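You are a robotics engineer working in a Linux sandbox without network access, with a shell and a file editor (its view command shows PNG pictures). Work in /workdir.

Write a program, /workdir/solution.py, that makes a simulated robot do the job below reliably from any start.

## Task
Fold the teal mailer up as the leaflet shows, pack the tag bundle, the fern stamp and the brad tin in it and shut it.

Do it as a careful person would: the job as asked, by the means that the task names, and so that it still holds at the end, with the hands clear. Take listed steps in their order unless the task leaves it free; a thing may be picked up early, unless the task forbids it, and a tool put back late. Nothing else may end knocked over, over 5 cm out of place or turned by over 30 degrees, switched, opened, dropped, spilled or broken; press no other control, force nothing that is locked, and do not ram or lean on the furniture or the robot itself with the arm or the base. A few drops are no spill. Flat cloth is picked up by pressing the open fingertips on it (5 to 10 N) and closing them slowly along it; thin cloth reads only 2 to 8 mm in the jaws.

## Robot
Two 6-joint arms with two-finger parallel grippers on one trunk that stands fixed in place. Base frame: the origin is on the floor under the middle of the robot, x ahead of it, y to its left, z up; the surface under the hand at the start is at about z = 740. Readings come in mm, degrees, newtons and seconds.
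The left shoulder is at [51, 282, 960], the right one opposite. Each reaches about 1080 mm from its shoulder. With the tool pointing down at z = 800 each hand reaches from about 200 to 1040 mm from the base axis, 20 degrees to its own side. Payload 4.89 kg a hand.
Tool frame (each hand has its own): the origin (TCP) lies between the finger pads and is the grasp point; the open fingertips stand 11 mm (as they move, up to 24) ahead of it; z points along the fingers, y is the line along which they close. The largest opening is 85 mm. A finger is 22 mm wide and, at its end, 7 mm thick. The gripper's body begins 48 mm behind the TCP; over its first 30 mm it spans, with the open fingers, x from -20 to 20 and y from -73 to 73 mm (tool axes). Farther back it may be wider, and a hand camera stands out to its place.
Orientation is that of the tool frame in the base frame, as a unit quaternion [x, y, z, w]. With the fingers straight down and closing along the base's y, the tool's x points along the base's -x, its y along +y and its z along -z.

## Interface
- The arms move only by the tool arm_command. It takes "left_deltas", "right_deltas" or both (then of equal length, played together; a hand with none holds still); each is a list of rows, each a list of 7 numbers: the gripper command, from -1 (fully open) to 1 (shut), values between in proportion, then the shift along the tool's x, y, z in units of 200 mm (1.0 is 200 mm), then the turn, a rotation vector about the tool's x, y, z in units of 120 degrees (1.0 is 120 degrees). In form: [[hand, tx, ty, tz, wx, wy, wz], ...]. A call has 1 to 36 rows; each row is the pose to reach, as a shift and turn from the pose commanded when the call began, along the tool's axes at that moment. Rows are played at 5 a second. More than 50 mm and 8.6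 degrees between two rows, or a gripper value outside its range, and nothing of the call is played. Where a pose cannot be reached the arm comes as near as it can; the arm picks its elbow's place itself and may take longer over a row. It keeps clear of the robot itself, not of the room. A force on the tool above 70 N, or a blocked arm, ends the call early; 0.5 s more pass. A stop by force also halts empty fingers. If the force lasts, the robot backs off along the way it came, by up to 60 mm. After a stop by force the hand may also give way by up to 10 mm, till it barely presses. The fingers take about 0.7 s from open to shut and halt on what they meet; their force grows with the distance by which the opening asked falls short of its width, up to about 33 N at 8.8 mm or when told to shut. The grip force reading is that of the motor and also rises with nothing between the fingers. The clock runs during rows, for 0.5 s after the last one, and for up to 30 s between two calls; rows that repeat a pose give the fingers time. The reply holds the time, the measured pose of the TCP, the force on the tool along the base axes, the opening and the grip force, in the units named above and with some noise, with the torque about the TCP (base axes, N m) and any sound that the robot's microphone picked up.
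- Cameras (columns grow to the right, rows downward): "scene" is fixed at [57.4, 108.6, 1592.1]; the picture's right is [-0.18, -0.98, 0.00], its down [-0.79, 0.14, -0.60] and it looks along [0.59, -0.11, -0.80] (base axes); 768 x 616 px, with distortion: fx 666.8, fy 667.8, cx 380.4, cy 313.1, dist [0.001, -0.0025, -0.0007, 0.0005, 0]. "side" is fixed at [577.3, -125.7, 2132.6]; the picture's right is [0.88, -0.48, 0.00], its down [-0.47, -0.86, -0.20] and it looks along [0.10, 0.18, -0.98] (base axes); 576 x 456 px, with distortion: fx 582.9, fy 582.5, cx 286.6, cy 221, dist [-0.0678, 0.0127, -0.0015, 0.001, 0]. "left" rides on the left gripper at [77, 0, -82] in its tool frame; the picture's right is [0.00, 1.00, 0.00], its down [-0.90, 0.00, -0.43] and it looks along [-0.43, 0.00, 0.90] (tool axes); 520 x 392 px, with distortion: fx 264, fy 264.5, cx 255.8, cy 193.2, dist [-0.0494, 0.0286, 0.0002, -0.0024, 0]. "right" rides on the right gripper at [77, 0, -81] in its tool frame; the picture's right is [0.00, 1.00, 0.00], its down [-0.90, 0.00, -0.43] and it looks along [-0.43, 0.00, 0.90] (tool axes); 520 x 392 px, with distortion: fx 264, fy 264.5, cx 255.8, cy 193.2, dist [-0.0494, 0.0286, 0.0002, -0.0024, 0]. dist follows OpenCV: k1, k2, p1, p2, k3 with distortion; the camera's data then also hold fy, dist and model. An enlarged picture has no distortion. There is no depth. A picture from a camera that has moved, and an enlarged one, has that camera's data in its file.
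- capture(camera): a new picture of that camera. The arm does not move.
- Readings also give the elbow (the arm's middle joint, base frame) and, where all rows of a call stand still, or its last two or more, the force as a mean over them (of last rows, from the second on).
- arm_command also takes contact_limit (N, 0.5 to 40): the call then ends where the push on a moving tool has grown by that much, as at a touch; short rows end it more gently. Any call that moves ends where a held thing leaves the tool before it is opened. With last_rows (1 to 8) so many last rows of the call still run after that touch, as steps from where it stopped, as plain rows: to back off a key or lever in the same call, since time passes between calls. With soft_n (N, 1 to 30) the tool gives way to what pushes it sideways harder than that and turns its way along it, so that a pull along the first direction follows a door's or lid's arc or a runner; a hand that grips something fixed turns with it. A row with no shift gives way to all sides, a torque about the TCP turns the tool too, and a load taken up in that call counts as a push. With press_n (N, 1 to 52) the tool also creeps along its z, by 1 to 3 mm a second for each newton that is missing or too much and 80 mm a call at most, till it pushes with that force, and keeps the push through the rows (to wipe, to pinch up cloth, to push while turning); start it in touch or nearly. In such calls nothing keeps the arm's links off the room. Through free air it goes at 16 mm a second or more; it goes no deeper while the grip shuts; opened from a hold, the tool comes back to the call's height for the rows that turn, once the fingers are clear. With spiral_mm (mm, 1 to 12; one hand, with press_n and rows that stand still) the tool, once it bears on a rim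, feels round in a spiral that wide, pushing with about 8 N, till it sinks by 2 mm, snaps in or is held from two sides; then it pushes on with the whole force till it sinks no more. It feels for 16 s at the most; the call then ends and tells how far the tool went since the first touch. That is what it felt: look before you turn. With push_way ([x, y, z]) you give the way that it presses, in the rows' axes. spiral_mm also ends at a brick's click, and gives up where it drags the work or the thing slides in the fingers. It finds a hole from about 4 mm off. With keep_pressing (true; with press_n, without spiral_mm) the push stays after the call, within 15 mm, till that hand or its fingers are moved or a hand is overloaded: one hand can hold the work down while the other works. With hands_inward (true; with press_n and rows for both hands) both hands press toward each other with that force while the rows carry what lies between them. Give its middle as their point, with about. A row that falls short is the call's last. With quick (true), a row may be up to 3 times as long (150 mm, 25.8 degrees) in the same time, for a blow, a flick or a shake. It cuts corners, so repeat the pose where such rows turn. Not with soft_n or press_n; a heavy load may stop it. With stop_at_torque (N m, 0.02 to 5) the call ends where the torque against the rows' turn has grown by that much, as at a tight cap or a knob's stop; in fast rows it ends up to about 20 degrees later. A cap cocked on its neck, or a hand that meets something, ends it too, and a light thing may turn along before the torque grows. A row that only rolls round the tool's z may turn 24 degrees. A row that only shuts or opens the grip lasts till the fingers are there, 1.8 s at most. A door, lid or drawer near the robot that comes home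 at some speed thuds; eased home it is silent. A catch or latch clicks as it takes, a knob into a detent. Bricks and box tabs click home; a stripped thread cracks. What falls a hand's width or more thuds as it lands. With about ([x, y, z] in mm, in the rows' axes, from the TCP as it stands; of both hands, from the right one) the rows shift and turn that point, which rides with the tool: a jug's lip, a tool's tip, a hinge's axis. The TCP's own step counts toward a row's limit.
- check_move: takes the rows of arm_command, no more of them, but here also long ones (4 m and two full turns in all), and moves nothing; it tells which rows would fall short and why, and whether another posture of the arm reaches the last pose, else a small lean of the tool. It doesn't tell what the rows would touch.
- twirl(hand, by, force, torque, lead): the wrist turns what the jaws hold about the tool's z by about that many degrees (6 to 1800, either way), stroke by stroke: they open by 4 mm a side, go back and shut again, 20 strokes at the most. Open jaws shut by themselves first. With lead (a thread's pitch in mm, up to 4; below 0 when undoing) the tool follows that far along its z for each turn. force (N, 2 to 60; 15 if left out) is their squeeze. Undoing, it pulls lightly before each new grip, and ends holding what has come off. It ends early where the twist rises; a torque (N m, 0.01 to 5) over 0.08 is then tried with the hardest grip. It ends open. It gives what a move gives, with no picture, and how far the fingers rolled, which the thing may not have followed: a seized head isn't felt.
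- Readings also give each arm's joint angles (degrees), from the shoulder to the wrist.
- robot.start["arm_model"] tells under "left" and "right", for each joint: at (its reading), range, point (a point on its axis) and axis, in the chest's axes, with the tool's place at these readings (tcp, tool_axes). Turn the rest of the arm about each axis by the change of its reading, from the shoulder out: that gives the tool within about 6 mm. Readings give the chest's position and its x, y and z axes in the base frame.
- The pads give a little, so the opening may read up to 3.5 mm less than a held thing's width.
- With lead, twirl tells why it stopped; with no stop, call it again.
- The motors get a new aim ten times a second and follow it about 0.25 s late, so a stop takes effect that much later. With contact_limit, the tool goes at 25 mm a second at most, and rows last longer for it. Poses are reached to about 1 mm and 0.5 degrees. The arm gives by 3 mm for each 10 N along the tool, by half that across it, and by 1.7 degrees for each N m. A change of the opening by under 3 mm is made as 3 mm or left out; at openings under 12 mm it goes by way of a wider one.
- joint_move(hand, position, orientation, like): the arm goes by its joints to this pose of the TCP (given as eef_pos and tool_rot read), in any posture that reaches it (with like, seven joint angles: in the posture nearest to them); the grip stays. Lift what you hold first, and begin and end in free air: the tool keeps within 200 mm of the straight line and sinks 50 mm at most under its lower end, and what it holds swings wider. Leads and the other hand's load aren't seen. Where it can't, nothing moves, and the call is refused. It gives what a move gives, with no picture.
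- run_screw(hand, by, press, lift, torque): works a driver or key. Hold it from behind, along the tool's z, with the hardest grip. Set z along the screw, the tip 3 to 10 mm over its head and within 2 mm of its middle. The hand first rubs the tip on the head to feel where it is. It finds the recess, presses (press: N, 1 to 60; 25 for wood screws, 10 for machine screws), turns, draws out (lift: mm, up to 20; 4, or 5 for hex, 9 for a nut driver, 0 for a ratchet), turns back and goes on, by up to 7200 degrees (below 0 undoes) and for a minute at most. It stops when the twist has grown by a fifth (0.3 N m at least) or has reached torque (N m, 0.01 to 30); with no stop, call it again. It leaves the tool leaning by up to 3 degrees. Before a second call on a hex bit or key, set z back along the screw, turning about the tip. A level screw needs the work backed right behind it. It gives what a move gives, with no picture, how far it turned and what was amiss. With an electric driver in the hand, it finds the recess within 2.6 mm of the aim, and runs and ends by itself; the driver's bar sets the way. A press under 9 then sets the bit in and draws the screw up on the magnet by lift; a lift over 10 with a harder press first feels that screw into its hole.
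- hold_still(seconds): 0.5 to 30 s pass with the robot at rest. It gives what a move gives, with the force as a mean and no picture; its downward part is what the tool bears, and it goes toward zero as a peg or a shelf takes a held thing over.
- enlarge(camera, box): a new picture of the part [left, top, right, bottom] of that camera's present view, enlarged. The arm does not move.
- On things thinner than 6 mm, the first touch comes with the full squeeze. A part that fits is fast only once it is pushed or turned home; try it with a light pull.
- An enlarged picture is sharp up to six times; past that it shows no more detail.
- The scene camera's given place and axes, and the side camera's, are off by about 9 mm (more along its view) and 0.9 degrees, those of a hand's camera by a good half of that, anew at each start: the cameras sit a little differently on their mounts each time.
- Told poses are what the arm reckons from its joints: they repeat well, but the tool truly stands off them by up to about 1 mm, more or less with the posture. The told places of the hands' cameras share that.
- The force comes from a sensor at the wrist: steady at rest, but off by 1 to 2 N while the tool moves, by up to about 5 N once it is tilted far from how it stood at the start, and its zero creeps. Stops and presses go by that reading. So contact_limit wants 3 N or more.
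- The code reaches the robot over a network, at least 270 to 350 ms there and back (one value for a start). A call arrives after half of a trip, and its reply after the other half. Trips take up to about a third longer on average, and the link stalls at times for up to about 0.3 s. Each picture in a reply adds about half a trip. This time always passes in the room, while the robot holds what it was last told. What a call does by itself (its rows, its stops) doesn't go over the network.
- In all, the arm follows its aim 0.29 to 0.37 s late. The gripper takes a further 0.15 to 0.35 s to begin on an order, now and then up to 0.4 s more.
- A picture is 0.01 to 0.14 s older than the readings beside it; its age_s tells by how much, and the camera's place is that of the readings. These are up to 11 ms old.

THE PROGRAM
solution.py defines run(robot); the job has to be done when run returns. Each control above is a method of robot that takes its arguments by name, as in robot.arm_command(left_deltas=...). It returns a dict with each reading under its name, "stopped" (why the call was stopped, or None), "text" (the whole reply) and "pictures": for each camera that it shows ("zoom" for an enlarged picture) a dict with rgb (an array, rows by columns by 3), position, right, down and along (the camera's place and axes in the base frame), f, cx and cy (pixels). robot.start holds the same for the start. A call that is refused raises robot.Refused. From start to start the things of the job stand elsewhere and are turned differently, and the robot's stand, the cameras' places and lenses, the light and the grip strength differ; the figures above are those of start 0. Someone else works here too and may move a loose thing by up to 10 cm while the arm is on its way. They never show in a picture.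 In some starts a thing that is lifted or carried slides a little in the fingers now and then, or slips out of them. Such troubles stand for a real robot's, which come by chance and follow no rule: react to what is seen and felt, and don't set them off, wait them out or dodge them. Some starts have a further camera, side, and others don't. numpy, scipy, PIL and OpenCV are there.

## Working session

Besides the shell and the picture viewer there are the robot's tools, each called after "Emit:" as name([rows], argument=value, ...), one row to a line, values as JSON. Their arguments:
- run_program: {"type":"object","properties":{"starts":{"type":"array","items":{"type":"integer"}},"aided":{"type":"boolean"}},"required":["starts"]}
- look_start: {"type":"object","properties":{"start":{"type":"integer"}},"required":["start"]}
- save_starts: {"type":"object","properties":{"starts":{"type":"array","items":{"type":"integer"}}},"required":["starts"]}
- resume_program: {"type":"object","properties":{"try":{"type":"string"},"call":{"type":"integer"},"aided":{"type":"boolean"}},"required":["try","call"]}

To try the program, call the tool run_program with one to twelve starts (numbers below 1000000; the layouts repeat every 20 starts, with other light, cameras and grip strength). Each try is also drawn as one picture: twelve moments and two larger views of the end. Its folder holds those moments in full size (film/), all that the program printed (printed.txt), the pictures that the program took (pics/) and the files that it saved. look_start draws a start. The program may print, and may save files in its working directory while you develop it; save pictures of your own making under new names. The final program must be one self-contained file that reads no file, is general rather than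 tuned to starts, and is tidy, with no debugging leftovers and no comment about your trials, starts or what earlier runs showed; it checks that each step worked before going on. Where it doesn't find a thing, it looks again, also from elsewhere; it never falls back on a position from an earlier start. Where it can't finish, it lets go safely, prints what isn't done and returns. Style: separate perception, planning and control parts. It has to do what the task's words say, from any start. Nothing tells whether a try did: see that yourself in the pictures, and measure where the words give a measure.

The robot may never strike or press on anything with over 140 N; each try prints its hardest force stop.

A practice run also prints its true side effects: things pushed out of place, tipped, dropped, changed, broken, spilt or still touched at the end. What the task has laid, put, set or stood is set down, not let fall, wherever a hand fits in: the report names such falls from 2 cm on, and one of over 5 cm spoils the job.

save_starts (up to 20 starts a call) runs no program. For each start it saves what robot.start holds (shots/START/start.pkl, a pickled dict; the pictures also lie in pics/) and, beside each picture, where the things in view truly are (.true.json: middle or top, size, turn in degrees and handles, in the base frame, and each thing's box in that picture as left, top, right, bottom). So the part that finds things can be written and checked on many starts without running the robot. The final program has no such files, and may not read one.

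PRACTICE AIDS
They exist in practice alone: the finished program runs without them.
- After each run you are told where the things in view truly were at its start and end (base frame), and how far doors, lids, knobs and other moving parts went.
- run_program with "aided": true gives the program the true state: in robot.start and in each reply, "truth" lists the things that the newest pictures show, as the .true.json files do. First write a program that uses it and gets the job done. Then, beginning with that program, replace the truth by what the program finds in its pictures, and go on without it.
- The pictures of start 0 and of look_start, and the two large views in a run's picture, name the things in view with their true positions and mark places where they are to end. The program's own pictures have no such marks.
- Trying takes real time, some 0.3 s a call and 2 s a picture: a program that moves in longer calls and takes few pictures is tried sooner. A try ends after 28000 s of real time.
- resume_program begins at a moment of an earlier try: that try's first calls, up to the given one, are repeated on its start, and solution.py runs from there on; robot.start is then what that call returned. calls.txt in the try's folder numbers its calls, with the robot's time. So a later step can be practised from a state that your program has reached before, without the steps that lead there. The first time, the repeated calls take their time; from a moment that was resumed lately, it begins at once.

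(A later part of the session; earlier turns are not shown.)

```bash
cd /workdir; cat dev/parts/p1_geometry.py; cat dev/build.py
```

```text
"""Fold a roll-end mailer from its flat blank, pack three things in it and shut it.

Parts: geometry (the mailer, the robot, the room), perception, planning, control, and the job.
Lengths are in mm, angles in degrees, forces in N.

The mailer's frame has its origin under the middle of the base panel, u to the right, v toward the
lid and z up.  A `side` is -1 for the mailer's left and +1 for its right.
"""
import itertools
import re
from collections import Counter
from contextlib import suppress
from dataclasses import dataclass, field, replace
from functools import cached_property

import cv2
import numpy as np
from scipy import ndimage
from scipy.optimize import least_squares
from scipy.sparse.csgraph import dijkstra
from scipy.spatial.distance import cdist
from scipy.spatial.transform import Rotation

# ======================================================================================
# Geometry
# ======================================================================================

TABLE_Z = 740.0
HANDS = ("left", "right")
SIDES = (-1, 1)
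U, V, UP = np.eye(3)


class Trouble(Exception):
    """A step did not go as planned."""


def other(hand):
    return "left" if hand == "right" else "right"


def unit(vector):
    return np.asarray(vector, float) / np.linalg.norm(vector)


def sin(degrees):
    return np.sin(np.radians(degrees))


def cos(degrees):
    return np.cos(np.radians(degrees))


def wrap(degrees):
    return (degrees + 180.0) % 360.0 - 180.0


def heading(degrees):
    return np.array([cos(degrees), sin(degrees), 0.0])


def turn(axis, degrees):
    """Rotation matrix about a unit axis."""
    x, y, z = axis
    cross = np.array([[0.0, -z, y], [z, 0.0, -x], [-y, x, 0.0]])
    return np.eye(3) + sin(degrees) * cross + (1 - cos(degrees)) * cross @ cross


def leaning(toward, degrees):
    """The upright direction, tipped toward a level direction."""
    return UP * cos(degrees) + np.asarray(toward, float) * sin(degrees)


def outside_by(points, outline):
    """How far 2-D points lie outside a convex outline (below 0 inside)."""
    outline = np.asarray(outline, float)
    along = np.roll(outline, -1, axis=0) - outline
    offset = points[..., None, :] - outline
    share = np.clip((offset * along).sum(-1) / (along * along).sum(-1), 0, 1)
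    distance = np.linalg.norm(offset - share[..., None] * along, axis=-1).min(-1)
    hand = offset[..., 0] * along[:, 1] - offset[..., 1] * along[:, 0]
    return np.where((hand > 0).all(-1) | (hand < 0).all(-1), -distance, distance)


def rectangle(left, near, right, far):
    return [(left, near), (right, near), (right, far), (left, far)]


class Frame:
    """Axes (as columns) and an origin, both in the base frame."""

    def __init__(self, axes, origin):
        self.axes, self.origin = axes, origin

    def point(self, local):
        return self.origin + np.asarray(local, float) @ self.axes.T

    def vector(self, local):
        return np.asarray(local, float) @ self.axes.T

    def local(self, point):
        return (np.asarray(point, float) - self.origin) @ self.axes


@dataclass(frozen=True)
class Place(Frame):
    """A frame that lies on the table."""
    x: float
    y: float
    yaw: float

    @cached_property
    def axes(self):
        return turn(UP, self.yaw)

    @cached_property
    def origin(self):
        return np.array([self.x, self.y, TABLE_Z])

    def at(self, place):
        return replace(self, x=place.x, y=place.y, yaw=place.yaw)

    def place(self, x, y, yaw):
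        """The place that has these coordinates in this frame."""
        return Place(*self.point((x, y, 0))[:2], wrap(self.yaw + yaw))

    def distance(self, place):
        """How far apart two places are, a degree counting as two millimetres."""
        return np.hypot(self.x - place.x, self.y - place.y) + 2 * abs(wrap(self.yaw - place.yaw))


# ---- the mailer ----------------------------------------------------------------------

CARD = 3.0
HALF_DEPTH = 51.5
WALL = 67.0
LID = 99.8
EAR_HINGE = 85.0
EAR = 47.0
SIDE_HINGE = 88.2
WALL_TOP = 6.9
INNER_WALL = 65.3
WING_HINGE = 77.0
LID_HINGE = np.array([0.0, HALF_DEPTH, WALL + CARD / 2])


@dataclass(frozen=True)
class Panel:
    """A stiff part of the blank: the panel it hangs on, its hinge and its outline, all as laid flat."""
    parent: object
    hinge: tuple
    outward: tuple
    outline: list


def blank_panels():
    def mirrored(outline, su, sv=1):
        return [(su * u, sv * v) for u, v in outline]

    tuck = [(71.5, 218.3), (71.5, 256), (65, 271.5), (49.5, 278)]
    ear = [(85, 55.2), (131.5, 55.2), (131.5, 101), (108, 115.5), (85, 116)]
    wing = [(77, 122), (85, 122), (112, 138), (134, 164), (134, 191), (77, 211)]
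    inner = [(162.1, -48.9), (227.4, -46), (227.4, 46), (162.1, 48.9)]
    panels = {
        "base": Panel(None, (0, 0), (0, 1), rectangle(-88.2, -51.5, 88.2, 51.5)),
        "front": Panel("base", (0, -51.5), (0, -1), rectangle(-85, -118.4, 85, -51.5)),
        "back": Panel("base", (0, 51.5), (0, 1), rectangle(-85, 51.5, 85, 118.5)),
        "lid": Panel("back", (0, 118.5), (0, 1), rectangle(-77, 118.5, 77, 218.3)),
        "tuck": Panel("lid", (0, 218.3), (0, 1), tuck + mirrored(tuck[::-1], -1)),
    }
    for s in SIDES:
        out = (s, 0)
        panels["front ear", s] = Panel("front", (s * 85, 0), out, mirrored(ear, s, -1))
        panels["back ear", s] = Panel("back", (s * 85, 0), out, mirrored(ear, s))
        panels["wing", s] = Panel("lid", (s * 77, 0), out, mirrored(wing, s))
        panels["outer", s] = Panel("base", (s * 88.2, 0), out, mirrored(rectangle(88.2, -52.9, 155.2, 52.9), s))
        panels["top", s] = Panel(("outer", s), (s * 155.2, 0), out, mirrored(rectangle(155.2, -50, 162.1, 50), s))
        panels["inner", s] = Panel(("top", s), (s * 162.1, 0), out, mirrored(inner, s))
    return panels


PANELS = blank_panels()
OUTLINES = {name: np.column_stack([p.outline, np.zeros(len(p.outline))]) for name, p in PANELS.items()}


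@dataclass(frozen=True)
class Mailer(Place):
    """Where the mailer lies and how far its hinges are folded (0 where not named)."""
    angles: dict = field(default_factory=dict)

    def angle(self, name):
        return self.angles.get(name, 0.0)

    def folded(self, angles):
        return replace(self, angles={**self.angles, **angles})

    @cached_property
    def panels(self):
        """For each panel the frame in which its mid-plane has the coordinates of the flat blank."""
        frames = {None: Frame(self.axes, self.origin + UP * CARD / 2)}
        for name, panel in PANELS.items():
            frames[name] = parent = frames[panel.parent]
            if self.angle(name):
                fold = turn((panel.outward[1], -panel.outward[0], 0.0), self.angle(name))
                hinge = np.array([*panel.hinge, 0.0])
                frames[name] = Frame(parent.axes @ fold, parent.point(hinge - fold @ hinge))
        del frames[None]
        return frames

    def loose_hinges(self):
        """The hinges that are bent and not held by a finished side wall."""
        held = [(part, side) for side in SIDES if self.angle(("outer", side)) > 80
                for part in ("outer", "top", "inner", "front ear", "back ear")]
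        return [name for name, angle in self.angles.items() if abs(angle) > 3 and name not in held]

    def corners(self):
        return np.vstack([frame.point(OUTLINES[name]) for name, frame in self.panels.items()])

    def clearance(self, balls):
        """How far each ball is from the panels that stand up from the table."""
        gap = np.full(balls.shape[:-1], np.inf)
        for name, frame in self.panels.items():
            if frame.point(OUTLINES[name])[:, 2].max() > TABLE_Z + 10:
                local = frame.local(balls[..., :3])
                nearest = np.clip(local, OUTLINES[name].min(0), OUTLINES[name].max(0))
                gap = np.minimum(gap, np.linalg.norm(local - nearest, axis=-1) - CARD / 2 - balls[..., 3])
        return gap


# ---- the things to pack, and the room ------------------------------------------------

@dataclass(frozen=True, eq=False)
class Face:
    """One way for a thing to lie: its size then, and the coloured patches of its top, the middle one first.

    `mark` is where along the thing its most striking patch lies.
    """
    size: tuple
    patches: list
    round: bool = False
    mark: float = 0.0


@dataclass(frozen=True)
class Lying(Place):
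    """Where a thing lies, and with which face up."""
    face: Face

    def corners(self, grown=0.0):
        return self.point((np.array(self.face.size) + grown) * list(itertools.product((-0.5, 0.5), (-0.5, 0.5), (0, 1))))


@dataclass(frozen=True)
class Berth:
    """A place in the tray, and how far the hand has to lean to the front there to clear the lid."""
    spot: tuple
    lean: float
    lengthwise: bool = False


LONG_BERTH, FRONT_BERTH, BACK_BERTH = Berth((14, 2), 12, lengthwise=True), Berth((-15, -23), 3), Berth((-15, 22), 20)


@dataclass(frozen=True)
class Item:
    """A thing to pack: the ways it may lie and the berths it may take, the usual ones first."""
    faces: list
    berths: list


def disc(radius):
    return [radius * heading(angle)[:2] for angle in range(0, 360, 20)]


def banded(half_width, taper=0):
    """The tag bundle's patches."""
    tip = [(-34, half_width), (-45, half_width - taper), (-45, taper - half_width), (-34, -half_width)]
    return [("pink", rectangle(-7, -half_width, 27, half_width)), ("buff", tip + [(-7, -half_width), (-7, half_width)]),
            ("buff", rectangle(27, -half_width, 45, half_width))]


def edge_up(length, height):
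    """The stamp with the edges of its block and its rubber up."""
    return Face((length, 17, height), [("buff", rectangle(-length / 2, -8.5, length / 2, 4.5)),
                                       ("red", rectangle(-length / 2, 4.5, length / 2, 8.5))])


ITEMS = {
    "tag bundle": Item([Face((90, 44, 16), banded(22, 10), mark=10), Face((90, 16, 44), banded(8), mark=10)],
                       [LONG_BERTH]),
    "fern stamp": Item([*(Face((46, 32, 17), [(colour, rectangle(-23, -16, 23, 16))]) for colour in ("buff", "red")),
                        edge_up(46, 32), edge_up(32, 46)], [FRONT_BERTH, BACK_BERTH]),
    "brad tin": Item([Face((44, 44, 16), [("purple", disc(19.5))], round=True),
                      Face((44, 44, 16), [("plain", disc(18))], round=True)], [BACK_BERTH, FRONT_BERTH]),
}

TABLE_OUTLINE = rectangle(-435, -265, 435, 265)
LEAFLET_SIZE, LEAFLET_SLOPE = (420, 305), 60


def solid(frame, faces):
    """A convex body, from the outward normal and the offset of each of its faces in a frame."""
    normals = frame.vector([normal for normal, _ in faces])
    return normals, np.array([offset for _, offset in faces]) + normals @ frame.origin


def block(frame, half_x, half_y, top):
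    return solid(frame, [(U, half_x), (-U, half_x), (V, half_y), (-V, half_y), (UP, top)])


@dataclass(frozen=True)
class Scene:
    """What is known of the room. The table's y points to the wall behind it, the leaflet's y to its back.

    `items` holds the places of the things that lie on the table, `packed` the (u, v) of those in the tray.
    """
    table: Place = None
    leaflet: Place = None
    mailer: Mailer = None
    items: dict = field(default_factory=dict)
    packed: dict = field(default_factory=dict)

    @cached_property
    def solids(self):
        solids = [block(Place(0, 0, 0), 160, 520, 65)]
        solids += [block(item, *np.multiply(item.face.size, (0.5, 0.5, 1))) for item in self.items.values()]
        if self.table:
            right, back = TABLE_OUTLINE[2]
            wall, door = solid(self.table, [(-V, -back)]), solid(self.table, [(-V, 60 - back), (U, -right - 300)])
            bench = solid(self.table, [(-U, -right - 80), (UP, 260)])
            leaflet = solid(self.leaflet, [(U, LEAFLET_SIZE[0] / 2), (-U, LEAFLET_SIZE[0] / 2), (-V, 0),
                                           (leaning(-V, LEAFLET_SLOPE), 0), (UP, LEAFLET_SIZE[1] * sin(LEAFLET_SLOPE))])
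            solids += [wall, door, bench, leaflet]
        return solids

    def clearance(self, balls):
        """How far each ball is from the furniture and the loose items."""
        gaps = [(balls[..., :3] @ normals.T - offsets).max(-1) for normals, offsets in self.solids]
        return np.min(gaps, axis=0) - balls[..., 3]

    def on_table(self, points):
        """How far points lie within the table's edges."""
        return -outside_by(self.table.local(points)[..., :2], TABLE_OUTLINE)

    def without(self, item):
        return replace(self, items={name: place for name, place in self.items.items() if name != item},
                       packed={name: spot for name, spot in self.packed.items() if name != item})

    def with_item(self, item, place):
        return replace(self.without(item), items={**self.items, item: place})

    def with_packed(self, item, spot):
        return replace(self.without(item), packed={**self.packed, item: spot})

    def taken(self, berth):
        return any(np.hypot(*np.subtract(spot, berth.spot)) < 22 for spot in self.packed.values())


# ---- the robot -----------------------------------------------------------------------

OPEN = 85.0
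SHOULDER = np.array([60.0, -420.0, 960.0])
UPPER_ARM, FOREARM, WRIST_OFFSET, WRIST_DROP, TOOL_LENGTH = 425.0, 392.0, 134.0, 100.0, 242.0
JOINT_LOW = np.array([-170.0, -95, 2, -66, 12, -175])
JOINT_HIGH = np.array([170.0, 112, 158, 273, 168, 175])
MIRROR = np.array([1.0, -1.0, 1.0])
HAND_CAMERA = np.array([77.0, 0.0, -82.0])


def finger_reach(opening):
    """How far the fingertips stand ahead of the TCP."""
    return 24.0 - (57.2 - np.sqrt(57.2 ** 2 - ((opening - 10.0) / 2) ** 2)) * 13 / 14


@dataclass(frozen=True, eq=False)
class Pose:
    """A tool pose in the base frame, with the opening of the fingers."""
    position: np.ndarray
    axes: np.ndarray
    opening: float

    def moved(self, shift):
        return replace(self, position=self.position + shift)

    def drawn_back(self, distance):
        return self.moved(-distance * self.axes[:, 2])

    def opened(self, opening):
        return replace(self, opening=opening)

    def tips(self):
        return self.position + self.axes[:, 2] * finger_reach(self.opening)

    def toward(self, goal, share):
        spin = Rotation.from_matrix(self.axes.T @ goal.axes).as_rotvec()
        return Pose(self.position + (goal.position - self.position) * share,
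                    self.axes @ Rotation.from_rotvec(spin * share).as_matrix(), goal.opening)

    def angle_to(self, goal):
        return np.degrees(np.arccos(np.clip((np.trace(self.axes.T @ goal.axes) - 1) / 2, -1, 1)))


def tool_at(frame, tips, back, across, opening, flip=1, finger=0):
    """The pose whose fingertips lie at `tips`, given like the directions in `frame`.

    The hand stands off along `back` and closes along `across`; flip = -1 turns it half round.
    With finger = +1 or -1 the pad on that side of `across` is put there, not the middle of the two.
    """
    z = -unit(back)
    y = unit(across - z * (z @ across))
    position = np.asarray(tips, float) - finger * opening / 2 * y - finger_reach(opening) * z
    y = y * flip
    x = np.array([y[1] * z[2] - y[2] * z[1], y[2] * z[0] - y[0] * z[2], y[0] * z[1] - y[1] * z[0]])
    return Pose(frame.point(position), frame.axes @ np.column_stack([x, y, z]), opening)


def dot(a, b):
    return (a * b).sum(-1)


def arm_plane(swing):
    """The level directions along and across the plane that the arm bends in."""
    zero = np.zeros_like(swing)
    return np.stack([cos(swing), sin(swing), zero], -1), np.stack([-sin(swing), cos(swing), zero], -1)


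def inverse_kinematics(hand, poses):
    """Joint angles with the elbow up, one row a pose; NaN where it is out of reach."""
    mirror = MIRROR if hand == "left" else np.ones(3)
    position = np.array([p.position for p in poses]) * mirror
    x, z = (np.array([p.axes[:, k] for p in poses]) * mirror for k in (0, 2))
    wrist = position - TOOL_LENGTH * z - SHOULDER
    with np.errstate(invalid="ignore"):
        swing = np.degrees(np.arctan2(wrist[:, 1], wrist[:, 0])
                           - np.arcsin(WRIST_OFFSET / np.hypot(wrist[:, 0], wrist[:, 1])))
        along, across = arm_plane(swing)
        pitch = np.arctan2(-dot(z, along), -z[:, 2])
        drop = along * np.cos(pitch)[:, None] - UP * np.sin(pitch)[:, None]
        out, up = dot(wrist - WRIST_DROP * drop, along), (wrist - WRIST_DROP * drop)[:, 2]
        elbow = np.arccos((out ** 2 + up ** 2 - UPPER_ARM ** 2 - FOREARM ** 2) / (2 * UPPER_ARM * FOREARM))
        lift = np.arctan2(out, up) - np.arctan2(FOREARM * np.sin(elbow), UPPER_ARM + FOREARM * np.cos(elbow))
        tilt = np.arccos(np.clip(dot(z, across), -1, 1))
    roll = np.arctan2(dot(np.cross(-drop, x), z), dot(-drop, x))
    return np.column_stack([swing, np.degrees(np.column_stack([lift, elbow, lift + elbow - pitch, tilt, roll]))])


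def forward_kinematics(hand, joints):
    """Tool positions and axes, and balls (x, y, z, radius) that cover the arm, one set a row of joints."""
    along, across = arm_plane(joints[:, 0])
    lift, bend, wrist_bend, tilt, roll = (joints[:, k, None] for k in range(1, 6))
    elbow = SHOULDER + UPPER_ARM * (sin(lift) * along + cos(lift) * UP)
    wrist1 = elbow + FOREARM * (sin(lift + bend) * along + cos(lift + bend) * UP)
    pitch = lift + bend - wrist_bend
    drop = along * cos(pitch) - UP * sin(pitch)
    z = across * cos(tilt) - (UP * cos(pitch) + along * sin(pitch)) * sin(tilt)
    x = -drop * cos(roll) - np.cross(z, drop) * sin(roll)
    wrist2 = wrist1 + WRIST_OFFSET * across
    wrist3 = wrist2 + WRIST_DROP * drop
    links = [(SHOULDER + 138 * across, elbow + 138 * across, 58, 6), (elbow + 150 * across, elbow, 58, 3),
             (elbow + 7 * across, wrist1 + 7 * across, 42, 8), (wrist1 - 15 * across, wrist2, 42, 4),
             (wrist2 - 20 * drop, wrist3, 42, 4), (wrist3 - 20 * z, wrist3 + 100 * z, 42, 4)]
    mirror = MIRROR if hand == "left" else np.ones(3)
    centres = np.concatenate([np.linspace(a, b, n, axis=1) for a, b, _, n in links], 1) * mirror
    radii = np.broadcast_to(np.concatenate([np.full(n, r) for _, _, r, n in links]), centres.shape[:2])
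    x, z = x * mirror, z * mirror
    return (wrist3 * mirror + TOOL_LENGTH * z, np.stack([x, np.cross(z, x), z], -1),
            np.concatenate([centres, radii[..., None]], -1))


FINGER_BALLS = 14


def hand_balls(opening, load):
    """Balls in the tool frame that cover the hand and a held thing that is `load` long.

    The last FINGER_BALLS cover that thing, the fingers and their links.
    """
    tip, half, spread = finger_reach(opening), opening / 2, opening / OPEN
    balls = [(0, 0, -120, 40), (78, 0, -97, 25), (52, 0, -114, 13), (-38, 0, -104, 20)]
    for s in SIDES:
        balls += [(0, s * (half + 4), tip - 9, 10), (0, s * (half + 6), tip - 26, 12),
                  (0, s * (half + 17), tip - 48, 15), (0, s * (38 + 20 * spread), -45 - 10 * spread, 16),
                  (0, s * (48 + 9 * spread), -65 - 12 * spread, 17), (0, s * 20, -75, 24),
                  (s * (load / 2 - 18), 0, 12, 22) if load else balls[0]]
    return np.array(balls, float)


def body_balls(hand, joints, openings, load=0):
    """Balls that cover arm and hand, one set a row of joints."""
    position, axes, arm = forward_kinematics(hand, joints)
    shapes = {opening: hand_balls(opening, load) for opening in set(openings)}
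    balls = np.array([shapes[opening] for opening in openings])
    balls[..., :3] = balls[..., :3] @ axes.transpose(0, 2, 1) + position[:, None]
    return np.concatenate([arm, balls], 1)


#!/usr/bin/env python3
"""build.py [final] [run=NNN call=N] [save] [until=text]"""
import sys,glob
a=dict((x.split('=',1)+[True])[:2] for x in sys.argv[1:])
s=''.join(open(f).read().rstrip('\n')+'\n\n\n' for f in sorted(glob.glob('/workdir/dev/parts/p*.py'))).rstrip('\n')+'\n'
if 'final' not in a:
    R=None
    if 'run' in a:
        d=glob.glob(f"/workdir/runs/{a['run']}*")[0]
        R=[l.strip() for l in open(d+'/states.txt') if l.startswith(f"({a['call']},")][-1]
        if 'at' in a: R='('+a['at']+R[R.index(','):]
    s+=f"\nRESUME={R}\nSAVE={'save' in a}\nUNTIL={a.get('until')!r}\nVERBOSE={a.get('v')!r}\nSTEPS={a.get('steps',99)}\n"+open('/workdir/dev/wrap.py').read()
    if 'extra' in a: s+=open('/workdir/dev/'+a['extra']).read()
compile(s,'solution.py','exec'); open('/workdir/solution.py','w').write(s)
```

```bash
cd /workdir; sed -n 1,470p dev/parts/p3_planning.py
```

```text
# ======================================================================================
# Planning
# ======================================================================================

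AMPLE, GOOD, SCANT, BARE = 30.0, 18.0, 8.0, 3.0  # grades of the room that a plan leaves

# ---- grips: the ways to put a hand to the work ---------------------------------------

@dataclass(frozen=True, eq=False)
class Grip:
    """key_poses() samples a grip's path, from where the hand waits before it begins."""
    mailer: Mailer
    flip: int
    clear_of_card = slice(0, 1)  # which of the arm's balls have to keep off upright card
    top_rating = AMPLE

    def footing(self):
        """The points that need the table under them."""
        return [self.mailer.origin]


@dataclass(frozen=True, eq=False)
class Lookout(Grip):
    """The hand points at the mailer from above."""
    azimuth: float
    roll: float
    distance: float = 300.0
    clear_of_card = slice(None)

    def key_poses(self):
        corners = self.mailer.local(self.mailer.corners())
        middle = (corners.min(0) + corners.max(0)) * (0.5, 0.35, 0.35)
        back = leaning(heading(self.azimuth), 27)
        return [tool_at(self.mailer, middle + self.distance * back, back, heading(self.azimuth + self.roll), OPEN,
                        self.flip)]


@dataclass(frozen=True, eq=False)
class Press(Grip):
    """Two spread fingertips hold flat card down on the table."""
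    spot: tuple
    azimuth: float
    lean: float
    force = 28
    clear_of_card = slice(None)

    def pose(self, lift):
        return tool_at(self.mailer, (*self.spot, CARD + 11 * sin(self.lean) + lift),
                       leaning(heading(self.azimuth), self.lean), heading(self.azimuth + 90), 60, self.flip)

    def key_poses(self):
        return [self.pose(90), self.pose(45), self.pose(0)]


@dataclass(frozen=True, eq=False)
class RimPress(Grip):
    """Two fingertips hold the tray down by the top of a side wall."""
    side: int
    force = 25

    def pose(self, lift):
        return tool_at(self.mailer, (self.side * 92, -22, 69 + lift), leaning(self.side * U, 25), V, 36, self.flip)

    def key_poses(self):
        return [self.pose(50).moved(self.mailer.vector(self.side * 50 * U)), self.pose(0)]


@dataclass(frozen=True, eq=False)
class Pinch(Grip):
    """The fingers take upright card from above."""
    tips: tuple
    across: np.ndarray

    def pose(self, opening, lift=0):
        return tool_at(self.mailer, self.tips + lift * UP, UP, self.across, 0, self.flip).opened(opening)

    def key_poses(self):
        return [self.pose(32, 90), self.pose(32)]


@dataclass(frozen=True, eq=False)
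class Slide(Pinch):
    """A pinch that takes the mailer through some places."""
    places: list

    def along(self, opening):
        return [replace(self, mailer=self.mailer.at(place)).pose(opening) for place in self.places]

    def key_poses(self):
        return [self.pose(32, 90), *self.along(32)[::2]]


@dataclass(frozen=True, eq=False)
class FlapGrip(Grip):
    """A fingertip at the free edge of a flap that lies flat; the hand stands over the card."""
    hinge: np.ndarray
    outward: np.ndarray
    length: float
    most: float

    def pose(self, out, height, lean=3.5, opening=OPEN):
        return tool_at(self.mailer, self.hinge + out * self.outward + height * UP, leaning(self.outward, lean),
                       self.outward, opening, self.flip, finger=1)

    def scoop(self, out, height):
        return self.pose(out, max(height, 4.5), 25, 30)

    def push(self, angle):
        """The fingertip behind the flap, which stands at `angle`."""
        along, behind = np.array([cos(angle), sin(angle)]), 1.5 * np.array([sin(angle), 1 - cos(angle)])
        inset = along if angle >= 65 else np.array([sin(25), cos(25)])
        return self.scoop(*(self.length * along + behind - 12 * inset))

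    def key_poses(self):
        return [self.pose(self.length + 6, 100), self.pose(self.length + 6, 0), self.scoop(self.length + 12, 6),
                *(self.push(angle) for angle in np.linspace(45, self.most, 4))]

    def footing(self):
        reach = self.hinge + (self.length + 13) * self.outward
        return self.mailer.point([reach + s * 11 * np.cross(UP, self.outward) for s in SIDES])


@dataclass(frozen=True, eq=False)
class SideGrip(FlapGrip):
    """The path that lifts a side flap and rolls it over the ears into the tray.

    Of the two creases at the wall's top, the one that gives first takes most of the fold, and the tab reaches its
    slot only if that is the outer one. So the finger stands the flap up straight and then wipes low across it.
    """
    # the inner finger's distance from the tray's middle and its height, the opening, and the hand's outward lean
    READY = (235, 110, 50, 30)
    STANDING = ((218, 66, 50, 30), (187, 83, 50, 30), (168, 99, 50, 30), (147, 108, 50, 30), (117, 96, 50, 30))
    WIPING = ((96, 81, 50, 30), (86, 80, 50, 27), (76, 79, 50, 20), (66, 77, 50, 10), (54, 70, 50, 0),
              (45, 54, 50, 0), (47, 44, 46, 0))
    # The finger rises as it pushes the inner wall home, or the wall's foot would jam on the base.
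    FLATTENING = ((55, 30, 38), (60, 14, 33), (76, 27, 33), (76, 27, 17), (84, 27, 0))

    @classmethod
    def on(cls, mailer, side):
        return cls(mailer, -side, np.array([side * 158.6, -5, 0]), side * U, 68.8, 80)

    @property
    def side(self):
        return int(self.outward[0])

    def push(self, angle):
        """The fingertip behind the inner wall while the outer wall stands at `angle`."""
        def way(degrees):
            return np.array([cos(degrees), sin(degrees)])
        slope = 1.5 * angle
        edge = (np.array([SIDE_HINGE - abs(self.hinge[0]), 1.5]) + WALL * way(angle) + WALL_TOP * way(1.25 * angle)
                + INNER_WALL * way(slope) + 1.5 * way(slope - 90))
        return self.scoop(*(edge - 14 * way(max(slope, 65))))

    def over(self, out, height, opening, lean=0, v=-10):
        """The hand with the pad of its inner finger `out` from the tray's middle."""
        return tool_at(self.mailer, (self.side * out, v, height), leaning(self.outward, lean), -U, opening,
                       finger=self.side)

    def key_poses(self):
        return super().key_poses() + [self.over(*row) for row in (self.STANDING[0], *self.WIPING[::3], self.FLATTENING[1])]


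@dataclass(frozen=True)
class Stroke:
    """Takes the back wall from `least` degrees or more to `most`.

    The hand leans from the wall's normal, with its fingertips `along` the wall and `out` from it.
    """
    least: float
    most: float
    lean: float
    along: float
    out: float


@dataclass(frozen=True, eq=False)
class Lever(Grip):
    """The fingers hold a creased back ear and lever the back wall up with it, stroke by stroke.

    In the last stroke they hold it so low that they come to rest on the base just as the wall stands upright.
    """
    side: int
    STROKES = (Stroke(0, 54, 25, 28, 12), Stroke(14, 78, 48, 20, 18), Stroke(28, 87, 68, 5, 25))

    def next_stroke(self):
        return [stroke for stroke in self.STROKES if stroke.least <= max(0, self.mailer.angle("back"))][-1]

    def pose(self, stroke, angle, opening):
        wall = self.mailer.folded({"back": angle}).panels["back"]
        tips = (self.side * EAR_HINGE, HALF_DEPTH + stroke.along, stroke.out)
        return tool_at(wall, tips, leaning(V, stroke.lean), -U, 0).opened(opening)

    def watching(self):
        """Above the ears, with the lid in sight."""
        return tool_at(self.mailer, (self.side * EAR_HINGE, 10, 125), leaning(-V, 25), -U, 35)

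    def key_poses(self):
        poses = [self.watching()]
        for stroke in self.STROKES:
            around = self.pose(stroke, stroke.least, 35)
            poses += [around.moved(60 * UP), around, self.pose(stroke, stroke.most, 0)]
        return poses


class LeverHold(Lever):
    """The end of the last stroke, where the hand stays till a side wall locks the back wall."""

    def key_poses(self):
        return super().key_poses()[-1:]


@dataclass(frozen=True, eq=False)
class Fork(Grip):
    """The fingers straddle a flap that is clear of the table, and turn with it."""
    name: object
    tips: tuple
    back: np.ndarray
    most: float
    rest: float
    sidestep: float = 0.0

    def pose(self, angle, opening, clear=0.0):
        """With `clear` from 0 to 1 the fingers draw off the flap."""
        shift = clear * (65 * self.back + self.sidestep * np.append(PANELS[self.name].outward, 0))
        flap = self.mailer.folded({self.name: angle}).panels[self.name]
        return tool_at(flap, self.tips + shift, self.back, UP, 6, self.flip).opened(opening)

    def key_poses(self):
        now = self.mailer.angle(self.name)
        return [self.pose(now, 38, 1), *(self.pose(angle, 6) for angle in np.linspace(now, self.most, 4)),
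                self.pose(self.rest, 30, 1)]


@dataclass(frozen=True, eq=False)
class WingSqueeze(Grip):
    """From the side, the fingers close round a half folded wing and the lid and fold it flat."""
    side: int
    PATH = ((165, 30, 8), (120, 30, 6), (85, 32, 5), (62, 34, 4), (56, 22, 3), (52, 12, 2), (50, 0, 0))

    def pose(self, out, before, behind):
        """The fingers' pads stand `before` and `behind` the lid."""
        return tool_at(self.mailer.panels["lid"], (self.side * out, 170.5, (before - behind) / 2),
                       V + self.side * U, UP, before + behind, self.flip)

    def key_poses(self):
        return [self.pose(*self.PATH[k]) for k in (0, 3, -1)]


@dataclass(frozen=True, eq=False)
class LidGrip(Grip):
    """One finger bends the tuck flap in and the other brings the lid down, till the flap is in the tray."""
    along: float
    # the lid's angle and the tuck flap's
    TUCKING = ((4, 35), (20, 48), (28, 62), (35, 75), (38, 90), (42, 105), (47, 115), (54, 116), (61, 115), (67, 112))
    # the lid's angle, the finger's distance from the lid's end, the hand's lean and its opening
    SHUTTING = ((68, 45, 15, 58), (69, 45, 10, 72), (70, 45, 5, 85), (74, 40, 0, 85), (80, 35, 0, 85),
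                (85, 30, 0, 85), (89, 25, 0, 85), (92, 25, 0, 85), (94, 25, 0, 85))

    def on_lid(self, lid, from_end):
        return LID_HINGE + self.along * U + (LID - from_end) * leaning(-V, lid) + 1.5 * leaning(-V, lid - 90)

    def tucking(self, lid, tuck, lift=0):
        facing = lid + tuck - 90
        end = LID_HINGE + self.along * U + LID * leaning(-V, lid)
        front = end + (37 - max(0, lid - 45) / 4) * leaning(-V, lid + tuck) + 1.5 * leaning(-V, facing)
        span = self.on_lid(lid, 45) - front
        lean, opening = np.degrees(np.arctan2(span[2], span[1])), np.linalg.norm(span)
        if lean < 0:
            from_end = (end[2] - front[2]) / cos(lid)
            lean, opening = 0, (self.on_lid(lid, from_end) - front)[1] if from_end > 5 else 70
        front = front + (lift + 7 * max(0, sin(lean - facing))) * leaning(-V, facing)
        return tool_at(self.mailer, front, leaning(-V, lean), leaning(-V, lean + 90), opening, self.flip, finger=1)

    def shutting(self, lid, from_end, lean, opening):
        return tool_at(self.mailer, self.on_lid(lid, from_end), leaning(-V, lean), leaning(-V, lean + 90), opening,
                       self.flip, finger=-1)

    def key_poses(self):
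        return [self.tucking(*self.TUCKING[0], 10).moved(50 * UP), *(self.tucking(*row) for row in self.TUCKING[::3]),
                self.shutting(*self.SHUTTING[-1])]


@dataclass(frozen=True, eq=False)
class ItemGrip(Grip):
    """The hand takes an item leaning as it has to in the tray, where it fits only when closing along u.

    As a last resort it slants toward the robot besides, to reach farther, or it stacks the item on another.
    """
    name: str
    size: tuple
    berth: Berth
    pick: Place
    slant: float
    stacked: bool
    clear_of_card = slice(-FINGER_BALLS)

    top_rating = property(lambda self: SCANT if self.slant or self.stacked else AMPLE)
    width = property(lambda self: self.size[self.berth.lengthwise])
    length = property(lambda self: self.size[not self.berth.lengthwise])
    wide = property(lambda self: self.width + 18)
    loose = property(lambda self: self.width + 5)
    tight = property(lambda self: self.width - 12)

    def over(self, place, height, opening, slant=0):
        back = unit(leaning(-V, self.berth.lean) - sin(slant) * unit(place.origin * (1, 1, 0)) @ place.axes)
        lowest_corner = np.abs(back[:2]) @ (self.width / 2, 11)
        return tool_at(place, (0, 0, 3 + lowest_corner + height), back, -U, self.width).opened(opening)

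    def taking(self, height, opening):
        return self.over(self.pick, height, opening, self.slant)

    def putting(self, height, opening):
        return self.over(self.mailer.place(*self.berth.spot, 0), CARD + height, opening)

    def shoving(self, along, height):
        """The shut fingers in the tray, level with the item."""
        return tool_at(self.mailer, (along, self.berth.spot[1], 9 + height), leaning(-V, self.berth.lean), -U, 0)

    def key_poses(self):
        return [self.taking(90, self.wide), self.taking(0, self.wide),
                self.putting(90, self.width), self.putting(0, self.width)]


# ---- the steps of the job ------------------------------------------------------------

FLIPS = (1, -1)


def presses(mailer, side, us, vs, azimuths):
    """Ways to hold the blank down, given for work on its right side."""
    return [Press(mailer, flip, (side * u, v), 90 + side * (azimuth - 90), lean)
            for v, u, azimuth, lean, flip in itertools.product(vs, us, azimuths, (20, 35), FLIPS)]


def rim_presses(mailer, side):
    return [RimPress(mailer, -side, side)]


def standbys(mailer):
    """Places for a hand that has nothing to hold."""
    return [Lookout(mailer, flip, azimuth, 90, distance) for distance in (380, 520)
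            for azimuth in (180, 0, 150, 30, 210, -30) for flip in FLIPS]


FLAT, RAISED, SPRUNG, LOCKED = (0, 0, 0), (33, 4, 6), (50, 40, 68), (90, 90, 90)


def side_wall(side, shape=LOCKED):
    return {(part, side): angle for part, angle in zip(("outer", "top", "inner"), shape)}


@dataclass(frozen=True)
class Step:
    """`result` holds the angles that a step leaves; it is done when they are no more than `leeway` short.

    works(scene) lists grips for the working hand, holds(mailer) grips for the other one.
    """
    side: int
    leeway = 15

    def __str__(self):
        return self.words.format("left" if self.side < 0 else "right")

    def done(self, scene):
        return all(scene.mailer.angle(name) > angle - self.leeway for name, angle in self.result.items())

    def ready(self, scene):
        return True

    def outcomes(self):
        """The angles that the step may leave, the intended ones first."""
        return [self.result] + [{name: short} for name, angle in self.result.items() for short in range(0, angle, 6)]

    def after(self, scene):
        return replace(scene, mailer=scene.mailer.folded(self.outcomes()[0]))

    def shapes(self, mailer):
        """The shapes of the mailer that the holding hand has to keep clear of."""
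        return [mailer, mailer.folded(self.result)]


class FrontWall(Step):
    words, result = "fold the front wall up", {"front": 89}

    def outcomes(self):
        """Folding the wall far over bends its ears back."""
        return [{**self.result, **{("front ear", side): -20 for side in SIDES}}] + super().outcomes()[1:]

    def works(self, scene):
        return [FlapGrip(scene.mailer, flip, np.array([self.side * 45, -HALF_DEPTH, 0]), -V, WALL, 156) for flip in FLIPS]

    def holds(self, mailer):
        return presses(mailer, self.side, (-35, -50), (36,), (130, 110, 150, 90))

    def shapes(self, mailer):
        return [mailer.folded({"front": angle}) for angle in (88, 145)]


class FrontEar(Step):
    words = "fold the {} front ear in"
    result = property(lambda self: {("front ear", self.side): 87})

    def works(self, scene):
        return [Fork(scene.mailer, flip, ("front ear", self.side), (self.side * 121, -81.5, 0), -V, 150, 88)
                for flip in FLIPS]

    def holds(self, mailer):
        return presses(mailer, self.side, (-30, -50), (30, 45), (150, 180, 120))


class BackEar(Step):
    words = "crease the {} back ear"
    result = property(lambda self: {("back ear", self.side): 89})

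    def works(self, scene):
        return [FlapGrip(scene.mailer, flip, np.array([self.side * EAR_HINGE, 80, 0]), self.side * U, EAR, 168)
                for flip in FLIPS]

    def holds(self, mailer):
        return presses(mailer, self.side, (-30, -50), (60, 45), (180, 150, 210, 120))


class BackWall(Step):
    """The back wall springs back, so one hand keeps it up till the other has locked it with a side wall."""
    words = "raise the back wall and roll a side wall in"
    result = property(lambda self: {"back": 90, **side_wall(self.side)})

    def done(self, scene):
        return any(SideWall(side).done(scene) for side in SIDES)

    def outcomes(self):
        return [self.result] + [{"back": back, **side_wall(self.side, shape)}
                                for back in range(0, 90, 8) for shape in (FLAT, RAISED, SPRUNG)]

    def works(self, scene):
        return [Lever(scene.mailer, 1, -self.side)]

    def holds(self, mailer):
        return [Press(mailer, flip, (self.side * 135, 0), 90 - 90 * self.side, lean)
                for lean in (20, 10) for flip in FLIPS]

    def shapes(self, mailer):
        return [mailer.folded({"back": angle}) for angle in (50, 88)]


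class SideWall(Step):
    words = "roll the {} side wall in"
    result = property(lambda self: side_wall(self.side))

    def outcomes(self):
        return [side_wall(self.side, shape) for shape in (LOCKED, FLAT, RAISED, SPRUNG)]

    def works(self, scene):
        return [SideGrip.on(scene.mailer, self.side)]

    def holds(self, mailer):
        return [Pinch(mailer, 1, (-self.side * 84.7, -20, 22), -U)]


@dataclass(frozen=True)
class Pack(Step):
    name: str
    result = {}

    def __str__(self):
        return f"pack the {self.name}"

    def done(self, scene):
        return self.name in scene.packed
```

```bash
cd /workdir; sed -n 471,800p dev/parts/p3_planning.py
```

```text
    def after(self, scene):
        return scene.with_packed(self.name, min(ITEMS[self.name].berths, key=scene.taken).spot)

    def works(self, scene):
        item = scene.items[self.name]
        return [ItemGrip(scene.mailer, 1, self.name, item.face.size, berth,
                         item.place(0, 0, angle - 90 * berth.lengthwise), slant, scene.taken(berth))
                for slant in (0, 6, 12) for berth in ITEMS[self.name].berths
                for angle in range(0, 360, 30 if item.face.round else 180)]

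    def holds(self, mailer):
        return standbys(mailer)


class LidStep(Step):
    def holds(self, mailer):
        return rim_presses(mailer, -self.side)


class Wing(LidStep):
    words = "bend the {} wing in"
    result = property(lambda self: {("wing", self.side): 52})

    def ready(self, scene):
        """A half bent wing would be in the way of the holding hand."""
        return not Wing(-self.side).done(scene) or WingCrease(-self.side).done(scene)

    def works(self, scene):
        return [Fork(scene.mailer, self.side, ("wing", self.side), (self.side * 117, 168.5, 0), V, 105, 54, 40)]


class WingCrease(LidStep):
    words, leeway = "crease the {} wing", 8
    result = property(lambda self: {("wing", self.side): 93})

    def ready(self, scene):
        return Wing(self.side).done(scene)

    def works(self, scene):
        return [WingSqueeze(scene.mailer, flip, self.side) for flip in FLIPS]


class Tuck(LidStep):
    words, result = "bend the tuck flap", {"tuck": 40}

    def works(self, scene):
        return [Fork(scene.mailer, flip, "tuck", (self.side * 20, 246.3, 0), heading(90 - self.side * slant), 90, 43)
                for slant in (0, 30) for flip in FLIPS]


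class Shut(LidStep):
    words, result, leeway = "shut the lid", {"lid": 91, "tuck": 88}, 5

    def outcomes(self):
        return [self.result] + [{"lid": lid, "tuck": tuck} for lid in range(0, 90, 5) for tuck in (35, 60, 88)]

    def works(self, scene):
        return [LidGrip(scene.mailer, flip, self.side * 15) for flip in FLIPS]


def on_both_sides(*kinds):
    return [kind(side) for kind in kinds for side in (1, -1)]


STAGES = [on_both_sides(FrontWall), on_both_sides(FrontEar, BackEar), on_both_sides(BackWall), on_both_sides(SideWall),
          *([Pack(1, name)] for name in ITEMS),
          on_both_sides(Wing, WingCrease), on_both_sides(Tuck), on_both_sides(Shut)]


def due_stages(scene):
    """The steps that are not done, by stages; within a stage any of them may come first."""
    stages = [[step for step in stage if step.ready(scene) and not step.done(scene)] for stage in STAGES]
    return [stage for stage in stages if stage]


# ---- choosing hands, grips, places and routes ----------------------------------------

@dataclass(frozen=True)
class Plan:
    """The working hand, the grips of both hands, and the least room (mm) that they leave."""
    slack: float = -99.0
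    hand: str = None
    work: Grip = None
    hold: Grip = None
    step: Step = None


def joint_slack(joints):
    """Roughly how many mm an arm may still move before it meets a limit or a singular posture."""
    stretch = (UPPER_ARM + FOREARM) * (1 - cos(joints[:, 2] / 2))
    return np.minimum(stretch, 3 * np.minimum(joints - JOINT_LOW, JOINT_HIGH - joints).min(1))


def room_slack(scene, balls):
    """For each set of an arm's balls, how far it is from the room; the fingers may touch the table."""
    body = balls[:, :-FINGER_BALLS]
    beside = np.maximum(-scene.on_table(body[..., :3]), 0) if scene.table else 0
    over_table = np.hypot(beside, np.maximum(body[..., 2] - TABLE_Z, 0)) - body[..., 3]
    return np.minimum(scene.clearance(balls).min(1), over_table.min(1))


def gaps_from(balls, others):
    """For each set of an arm's balls, how far it is from where the robot would stop it for the other arm."""
    flat, others = balls.reshape(-1, 4), others.reshape(-1, 4)
    radii, other_radii = (np.interp(some[:, 3], (0, 24, 42, 58), (0, 24, 48, 96)) for some in (flat, others))
    gaps = cdist(flat[:, :3], others[:, :3]) - radii[:, None] - other_radii
    return gaps.reshape(len(balls), -1).min(1)


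def rate(scene, hand, grips, shapes, floor):
    """The grips with more slack than `floor`: the slack, the grip, and the balls that cover the arm on its path."""
    footings = [min(grip.top_rating, scene.on_table(grip.footing()).min()) for grip in grips]
    if max(footings) <= floor:
        return []
    paths = [grip.key_poses() for grip in grips]
    poses = [pose for path in paths for pose in path]
    joints = inverse_kinematics(hand, poses)
    reached = ~np.isnan(joints).any(1)
    joints = np.nan_to_num(joints)
    balls = body_balls(hand, joints, [pose.opening for pose in poses])
    slacks = np.min([np.where(reached, joint_slack(joints), -np.inf), room_slack(scene, balls),
                     *(20 + 3 * shape.clearance(balls[:, grips[0].clear_of_card]).min(1) for shape in shapes)], axis=0)
    spans = np.split(np.arange(len(poses)), np.cumsum([len(path) for path in paths])[:-1])
    return [(slack, grip, balls[rows]) for grip, footing, rows in zip(grips, footings, spans)
            if (slack := min(footing, slacks[rows].min())) > floor
            and np.abs(np.diff(joints[rows, 5])).max(initial=0) < 180]


def plan_pair(scene, works, holds, shapes, hands=HANDS, floor=-99.0, enough=AMPLE):
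    """The pair of grips with the most slack, if that is above `floor`; of near equals, the earliest."""
    best = Plan()
    for hand in hands:
        rated_works = rate(scene, hand, works, shapes, floor)
        rated_holds = rate(scene, other(hand), holds, shapes, floor) if rated_works else []
        for (hold_slack, hold, hold_balls), (work_slack, work, work_balls) in itertools.product(rated_holds, rated_works):
            if min(work_slack, hold_slack) > floor:
                slack = min(work_slack, hold_slack, gaps_from(work_balls, hold_balls).min())
                if slack > floor:
                    best, floor = Plan(slack, hand, work, hold), slack + 1
                if best.slack >= enough:
                    return best
    return best


def plan_step(scene, steps, floor=-99.0, enough=AMPLE):
    """The best plan for one of some steps."""
    best = Plan()
    for step in steps:
        mailer = scene.mailer
        plan = plan_pair(scene.without(step.name) if isinstance(step, Pack) else scene, step.works(scene),
                         step.holds(mailer), step.shapes(mailer), HANDS[::-step.side], max(floor, best.slack), enough)
        if isinstance(step, BackWall) and plan.work:
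            rolling = plan_pair(scene, [SideGrip.on(mailer, step.side)], [LeverHold(mailer, 1, -step.side)], [],
                                [other(plan.hand)], floor)
            plan = replace(plan, slack=min(plan.slack, rolling.slack))
        if plan.slack > best.slack:
            best = replace(plan, step=step)
        if best.slack >= enough:
            break
    return best


def worth_of_place(scene):
    """How many steps can be done well, one after another, where the mailer lies; the last counts in part."""
    count = 0
    while stages := due_stages(scene):
        plan = plan_step(scene, stages[0], GOOD if count else 0.0, GOOD)
        if plan.slack < GOOD:
            return count + max(plan.slack, 0.0) / GOOD
        scene, count = plan.step.after(scene), count + 1
    return count


def card_slack(scene, places):
    """For each place, how far the card would be from the furniture and the loose items."""
    mailer = scene.mailer
    points = mailer.local(np.vstack([frame.point(np.vstack([AREA_SAMPLES[name], EDGE_SAMPLES[name][0][::3]]))
                                     for name, frame in mailer.panels.items()]))
    return np.array([scene.clearance(np.pad(place.point(points), ((0, 0), (0, 1)))).min() for place in places])


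def handles(mailer):
    """Where upright card can be pinched: the fingertips' place and the line that they close along."""
    ears = [((s * EAR_HINGE, 80, 18), U) for s in SIDES if mailer.angle(("back ear", s)) > 70 and mailer.angle("back") < 15]
    return ears + [((s * 35, -HALF_DEPTH, 38), V) for s in SIDES if mailer.angle("front") > 70]


def plan_slide(scene, goal):
    """A pinch by which one hand can slide the mailer to a place."""
    mailer = scene.mailer
    places = [Place(mailer.x + share * (goal.x - mailer.x), mailer.y + share * (goal.y - mailer.y),
                    mailer.yaw + share * wrap(goal.yaw - mailer.yaw)) for share in np.linspace(0, 1, 9)]
    gaps = card_slack(scene, places)
    if gaps.min() < min(gaps[0] - 2, 8):
        return Plan()
    slides = [Slide(mailer, flip, tips, across, places) for tips, across in handles(mailer) for flip in FLIPS]
    return plan_pair(scene, slides, standbys(mailer.at(places[4])), [mailer], floor=GOOD / 2)


def plan_better_place(scene, rng, tries=250):
    """A plan to slide the mailer to where more of the coming steps can be done well."""
    mailer, best, most = scene.mailer, Plan(), worth_of_place(scene) + 0.2
    places = [scene.table.place(*numbers) for numbers in rng.uniform((-300, -175, -50), (250, 150, 70), (12 * tries, 3))]
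    places = [place for place, gap in zip(places, card_slack(scene, places)) if gap > 12]
    for place in places[:tries]:
        worth = worth_of_place(replace(scene, mailer=mailer.at(place))) * (1 - mailer.distance(place) / 2000)
        if worth > most and (plan := plan_slide(scene, place)).work:
            best, most = plan, worth
    return best


def plan_next(scene, rng):
    """The next step where the mailer lies; failing that, a slide to a better place or a handle for that."""
    plan = plan_step(scene, due_stages(scene)[0])
    if plan.slack >= GOOD:
        return plan
    if not handles(scene.mailer):
        return max(plan, plan_step(scene, on_both_sides(BackEar)), key=lambda option: option.slack)
    slide = plan_better_place(scene, rng)
    return slide if slide.work else plan


def plan_lookouts(scene, roll=0, flips=FLIPS, distance=300):
    """Poses from which the two hands look at the mailer from its two sides."""
    left, right = ([Lookout(scene.mailer, flip * side, 90 - side * azimuth, roll, distance + farther)
                    for farther in (0, 120) for azimuth in (100, 130, 70, 160, 40, 190) for flip in flips]
                   for side in SIDES)
    plan = plan_pair(scene, left, right, [scene.mailer], ["left"], floor=BARE)
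    if not plan.work:
        return rest_poses()
    return {"left": plan.work.key_poses()[0], "right": plan.hold.key_poses()[0]}


def rest_poses(ahead=380, aside=380):
    return {hand: tool_at(Place(ahead, side * aside, 0), 350 * UP, UP, V, OPEN) for hand, side in zip(HANDS, (1, -1))}


def free_room(scene, hand, joints, opening, load, others):
    """For each row of joints, how far the arm is from the room, the card and the other arm's balls."""
    balls = body_balls(hand, joints, [opening] * len(joints), load)
    card = scene.mailer.clearance(balls).min(1) if scene.mailer else np.inf
    return np.minimum(np.minimum(room_slack(scene, balls), card), gaps_from(balls, others)), balls


def plan_carry(scene, hand, grip, others, rng):
    """A low, level way over the table into the tray, on which a thing that slips does not fall far; or None."""
    mailer = scene.mailer
    pick, middle = grip.pick.origin, mailer.point((0, -15, 0))
    turns = wrap(mailer.yaw - grip.pick.yaw) + np.array([0, 360, -360])
    vias = scene.table.point(rng.uniform((-405, -235, 0), (405, 235, 0), (200, 3)))
    vias = sorted(vias, key=lambda via: np.linalg.norm(via - pick) + np.linalg.norm(middle - via))
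    for via, angle in itertools.product(vias, turns[np.abs(turns) < 270]):
        points = np.vstack([np.linspace(a, b, 2 + int(np.linalg.norm(b - a) / 30))[1:]
                            for a, b in ((pick, via), (via, middle))])
        from_tray = outside_by(mailer.local(points)[:, :2], PANELS["base"].outline)
        heights = np.interp(from_tray - grip.length / 2, (35, 75), (90, 40))
        shares = np.minimum(np.arange(1, len(points) + 1) / max(1, len(points) - 4), 1)
        path = [grip.taking(np.interp(from_tray[0] - grip.length / 2, (35, 75), (90, 40)), grip.tight)]
        path += [grip.over(Place(*point[:2], grip.pick.yaw + share * angle), height, grip.tight, (1 - share) * grip.slant)
                 for point, share, height in zip(points, shares, heights)]
        joints = inverse_kinematics(hand, path)
        if np.isnan(joints).any() or np.abs(np.diff(joints[:, 5])).max() > 90 or joint_slack(joints).min() < BARE:
            continue
        room = free_room(scene, hand, joints, grip.width, grip.length, others)[0]
        if room.min() > min(room[0] - 2, room[-1] - 2, 6):
            return path + [grip.putting(90, grip.tight)]
    return None


def plan_lift(hand, pose, others):
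    """Poses that take a hand off the card, as far as its reach and the other arm's balls allow."""
    way = unit(UP - pose.axes[:, 2]) if pose.opening < 30 else UP
    path = [pose.moved(way * rise) for rise in (6, 30, 60, 90)]
    joints = np.nan_to_num(inverse_kinematics(hand, [pose, *path]))
    gaps = gaps_from(body_balls(hand, joints, [pose.opening] * len(joints)), others)
    free = (joint_slack(joints) > 0) & (gaps >= min(gaps[0], 0))
    return list(itertools.compress(path, np.logical_and.accumulate(free[1:])))


def plan_route(scene, hand, start, goal, others, load, rng):
    """Poses that lead an arm from one pose to another, clear of the scene and of the other arm's balls; or None."""
    def slack(joints):
        room, balls = free_room(scene, hand, joints, max(start.opening, goal.opening), load, others)
        return np.minimum(room, (balls[..., 2] - balls[..., 3]).min(1) - TABLE_Z - 20)

    def between(a, b):
        return np.linspace(a, b, 2 + int(np.abs(b - a).max() / 2))

    ends = inverse_kinematics(hand, [start, goal])
    if np.isnan(ends).any():
        return None
    if gaps_from(body_balls(hand, ends[1:], [goal.opening]), others)[0] < 0:
        return None
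    margins = np.minimum(slack(ends) - 2, 20)

    def free(joints):
        from_ends = np.abs(joints[:, None] - ends).max(-1)
        return slack(joints) > np.minimum((margins + from_ends / 2).min(1), 20)

    nodes = np.linspace(*ends, 300) + rng.normal(0, 1, (300, 6)) * rng.uniform(3, 30, (300, 1)) * (1, 1, 1, 1, 0.5, 2)
    nodes = nodes[joint_slack(nodes) > 0]
    raised = inverse_kinematics(hand, [clear for pose in (start, goal) for distance in (50, 120, 200)
                                       for clear in (pose.moved(distance * UP), pose.drawn_back(distance))])
    nodes = np.vstack([raised[~np.isnan(raised).any(1)], nodes])
    nodes = np.vstack([ends, nodes[free(nodes)]])
    lengths = cdist(nodes * (2, 2, 1, 1, 1, 0.3), nodes * (2, 2, 1, 1, 1, 0.3)) + 5
    for _ in range(400):
        before = dijkstra(lengths, indices=0, return_predecessors=True)[1]
        if before[1] < 0:
            break
        chain = [1]
        while chain[0]:
            chain.insert(0, before[chain[0]])
        legs = [between(nodes[a], nodes[b]) for a, b in zip(chain, chain[1:])]
        blocked = [k for k, leg in enumerate(legs) if not free(leg).all()]
        if not blocked:
            positions, axes, _ = forward_kinematics(hand, np.vstack([leg[:-1:2] for leg in legs]))
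            return [Pose(position, frame, goal.opening) for position, frame in zip(positions, axes)] + [goal]
        for k in blocked:
            lengths[chain[k], chain[k + 1]] = lengths[chain[k + 1], chain[k]] = 0
    return None
```

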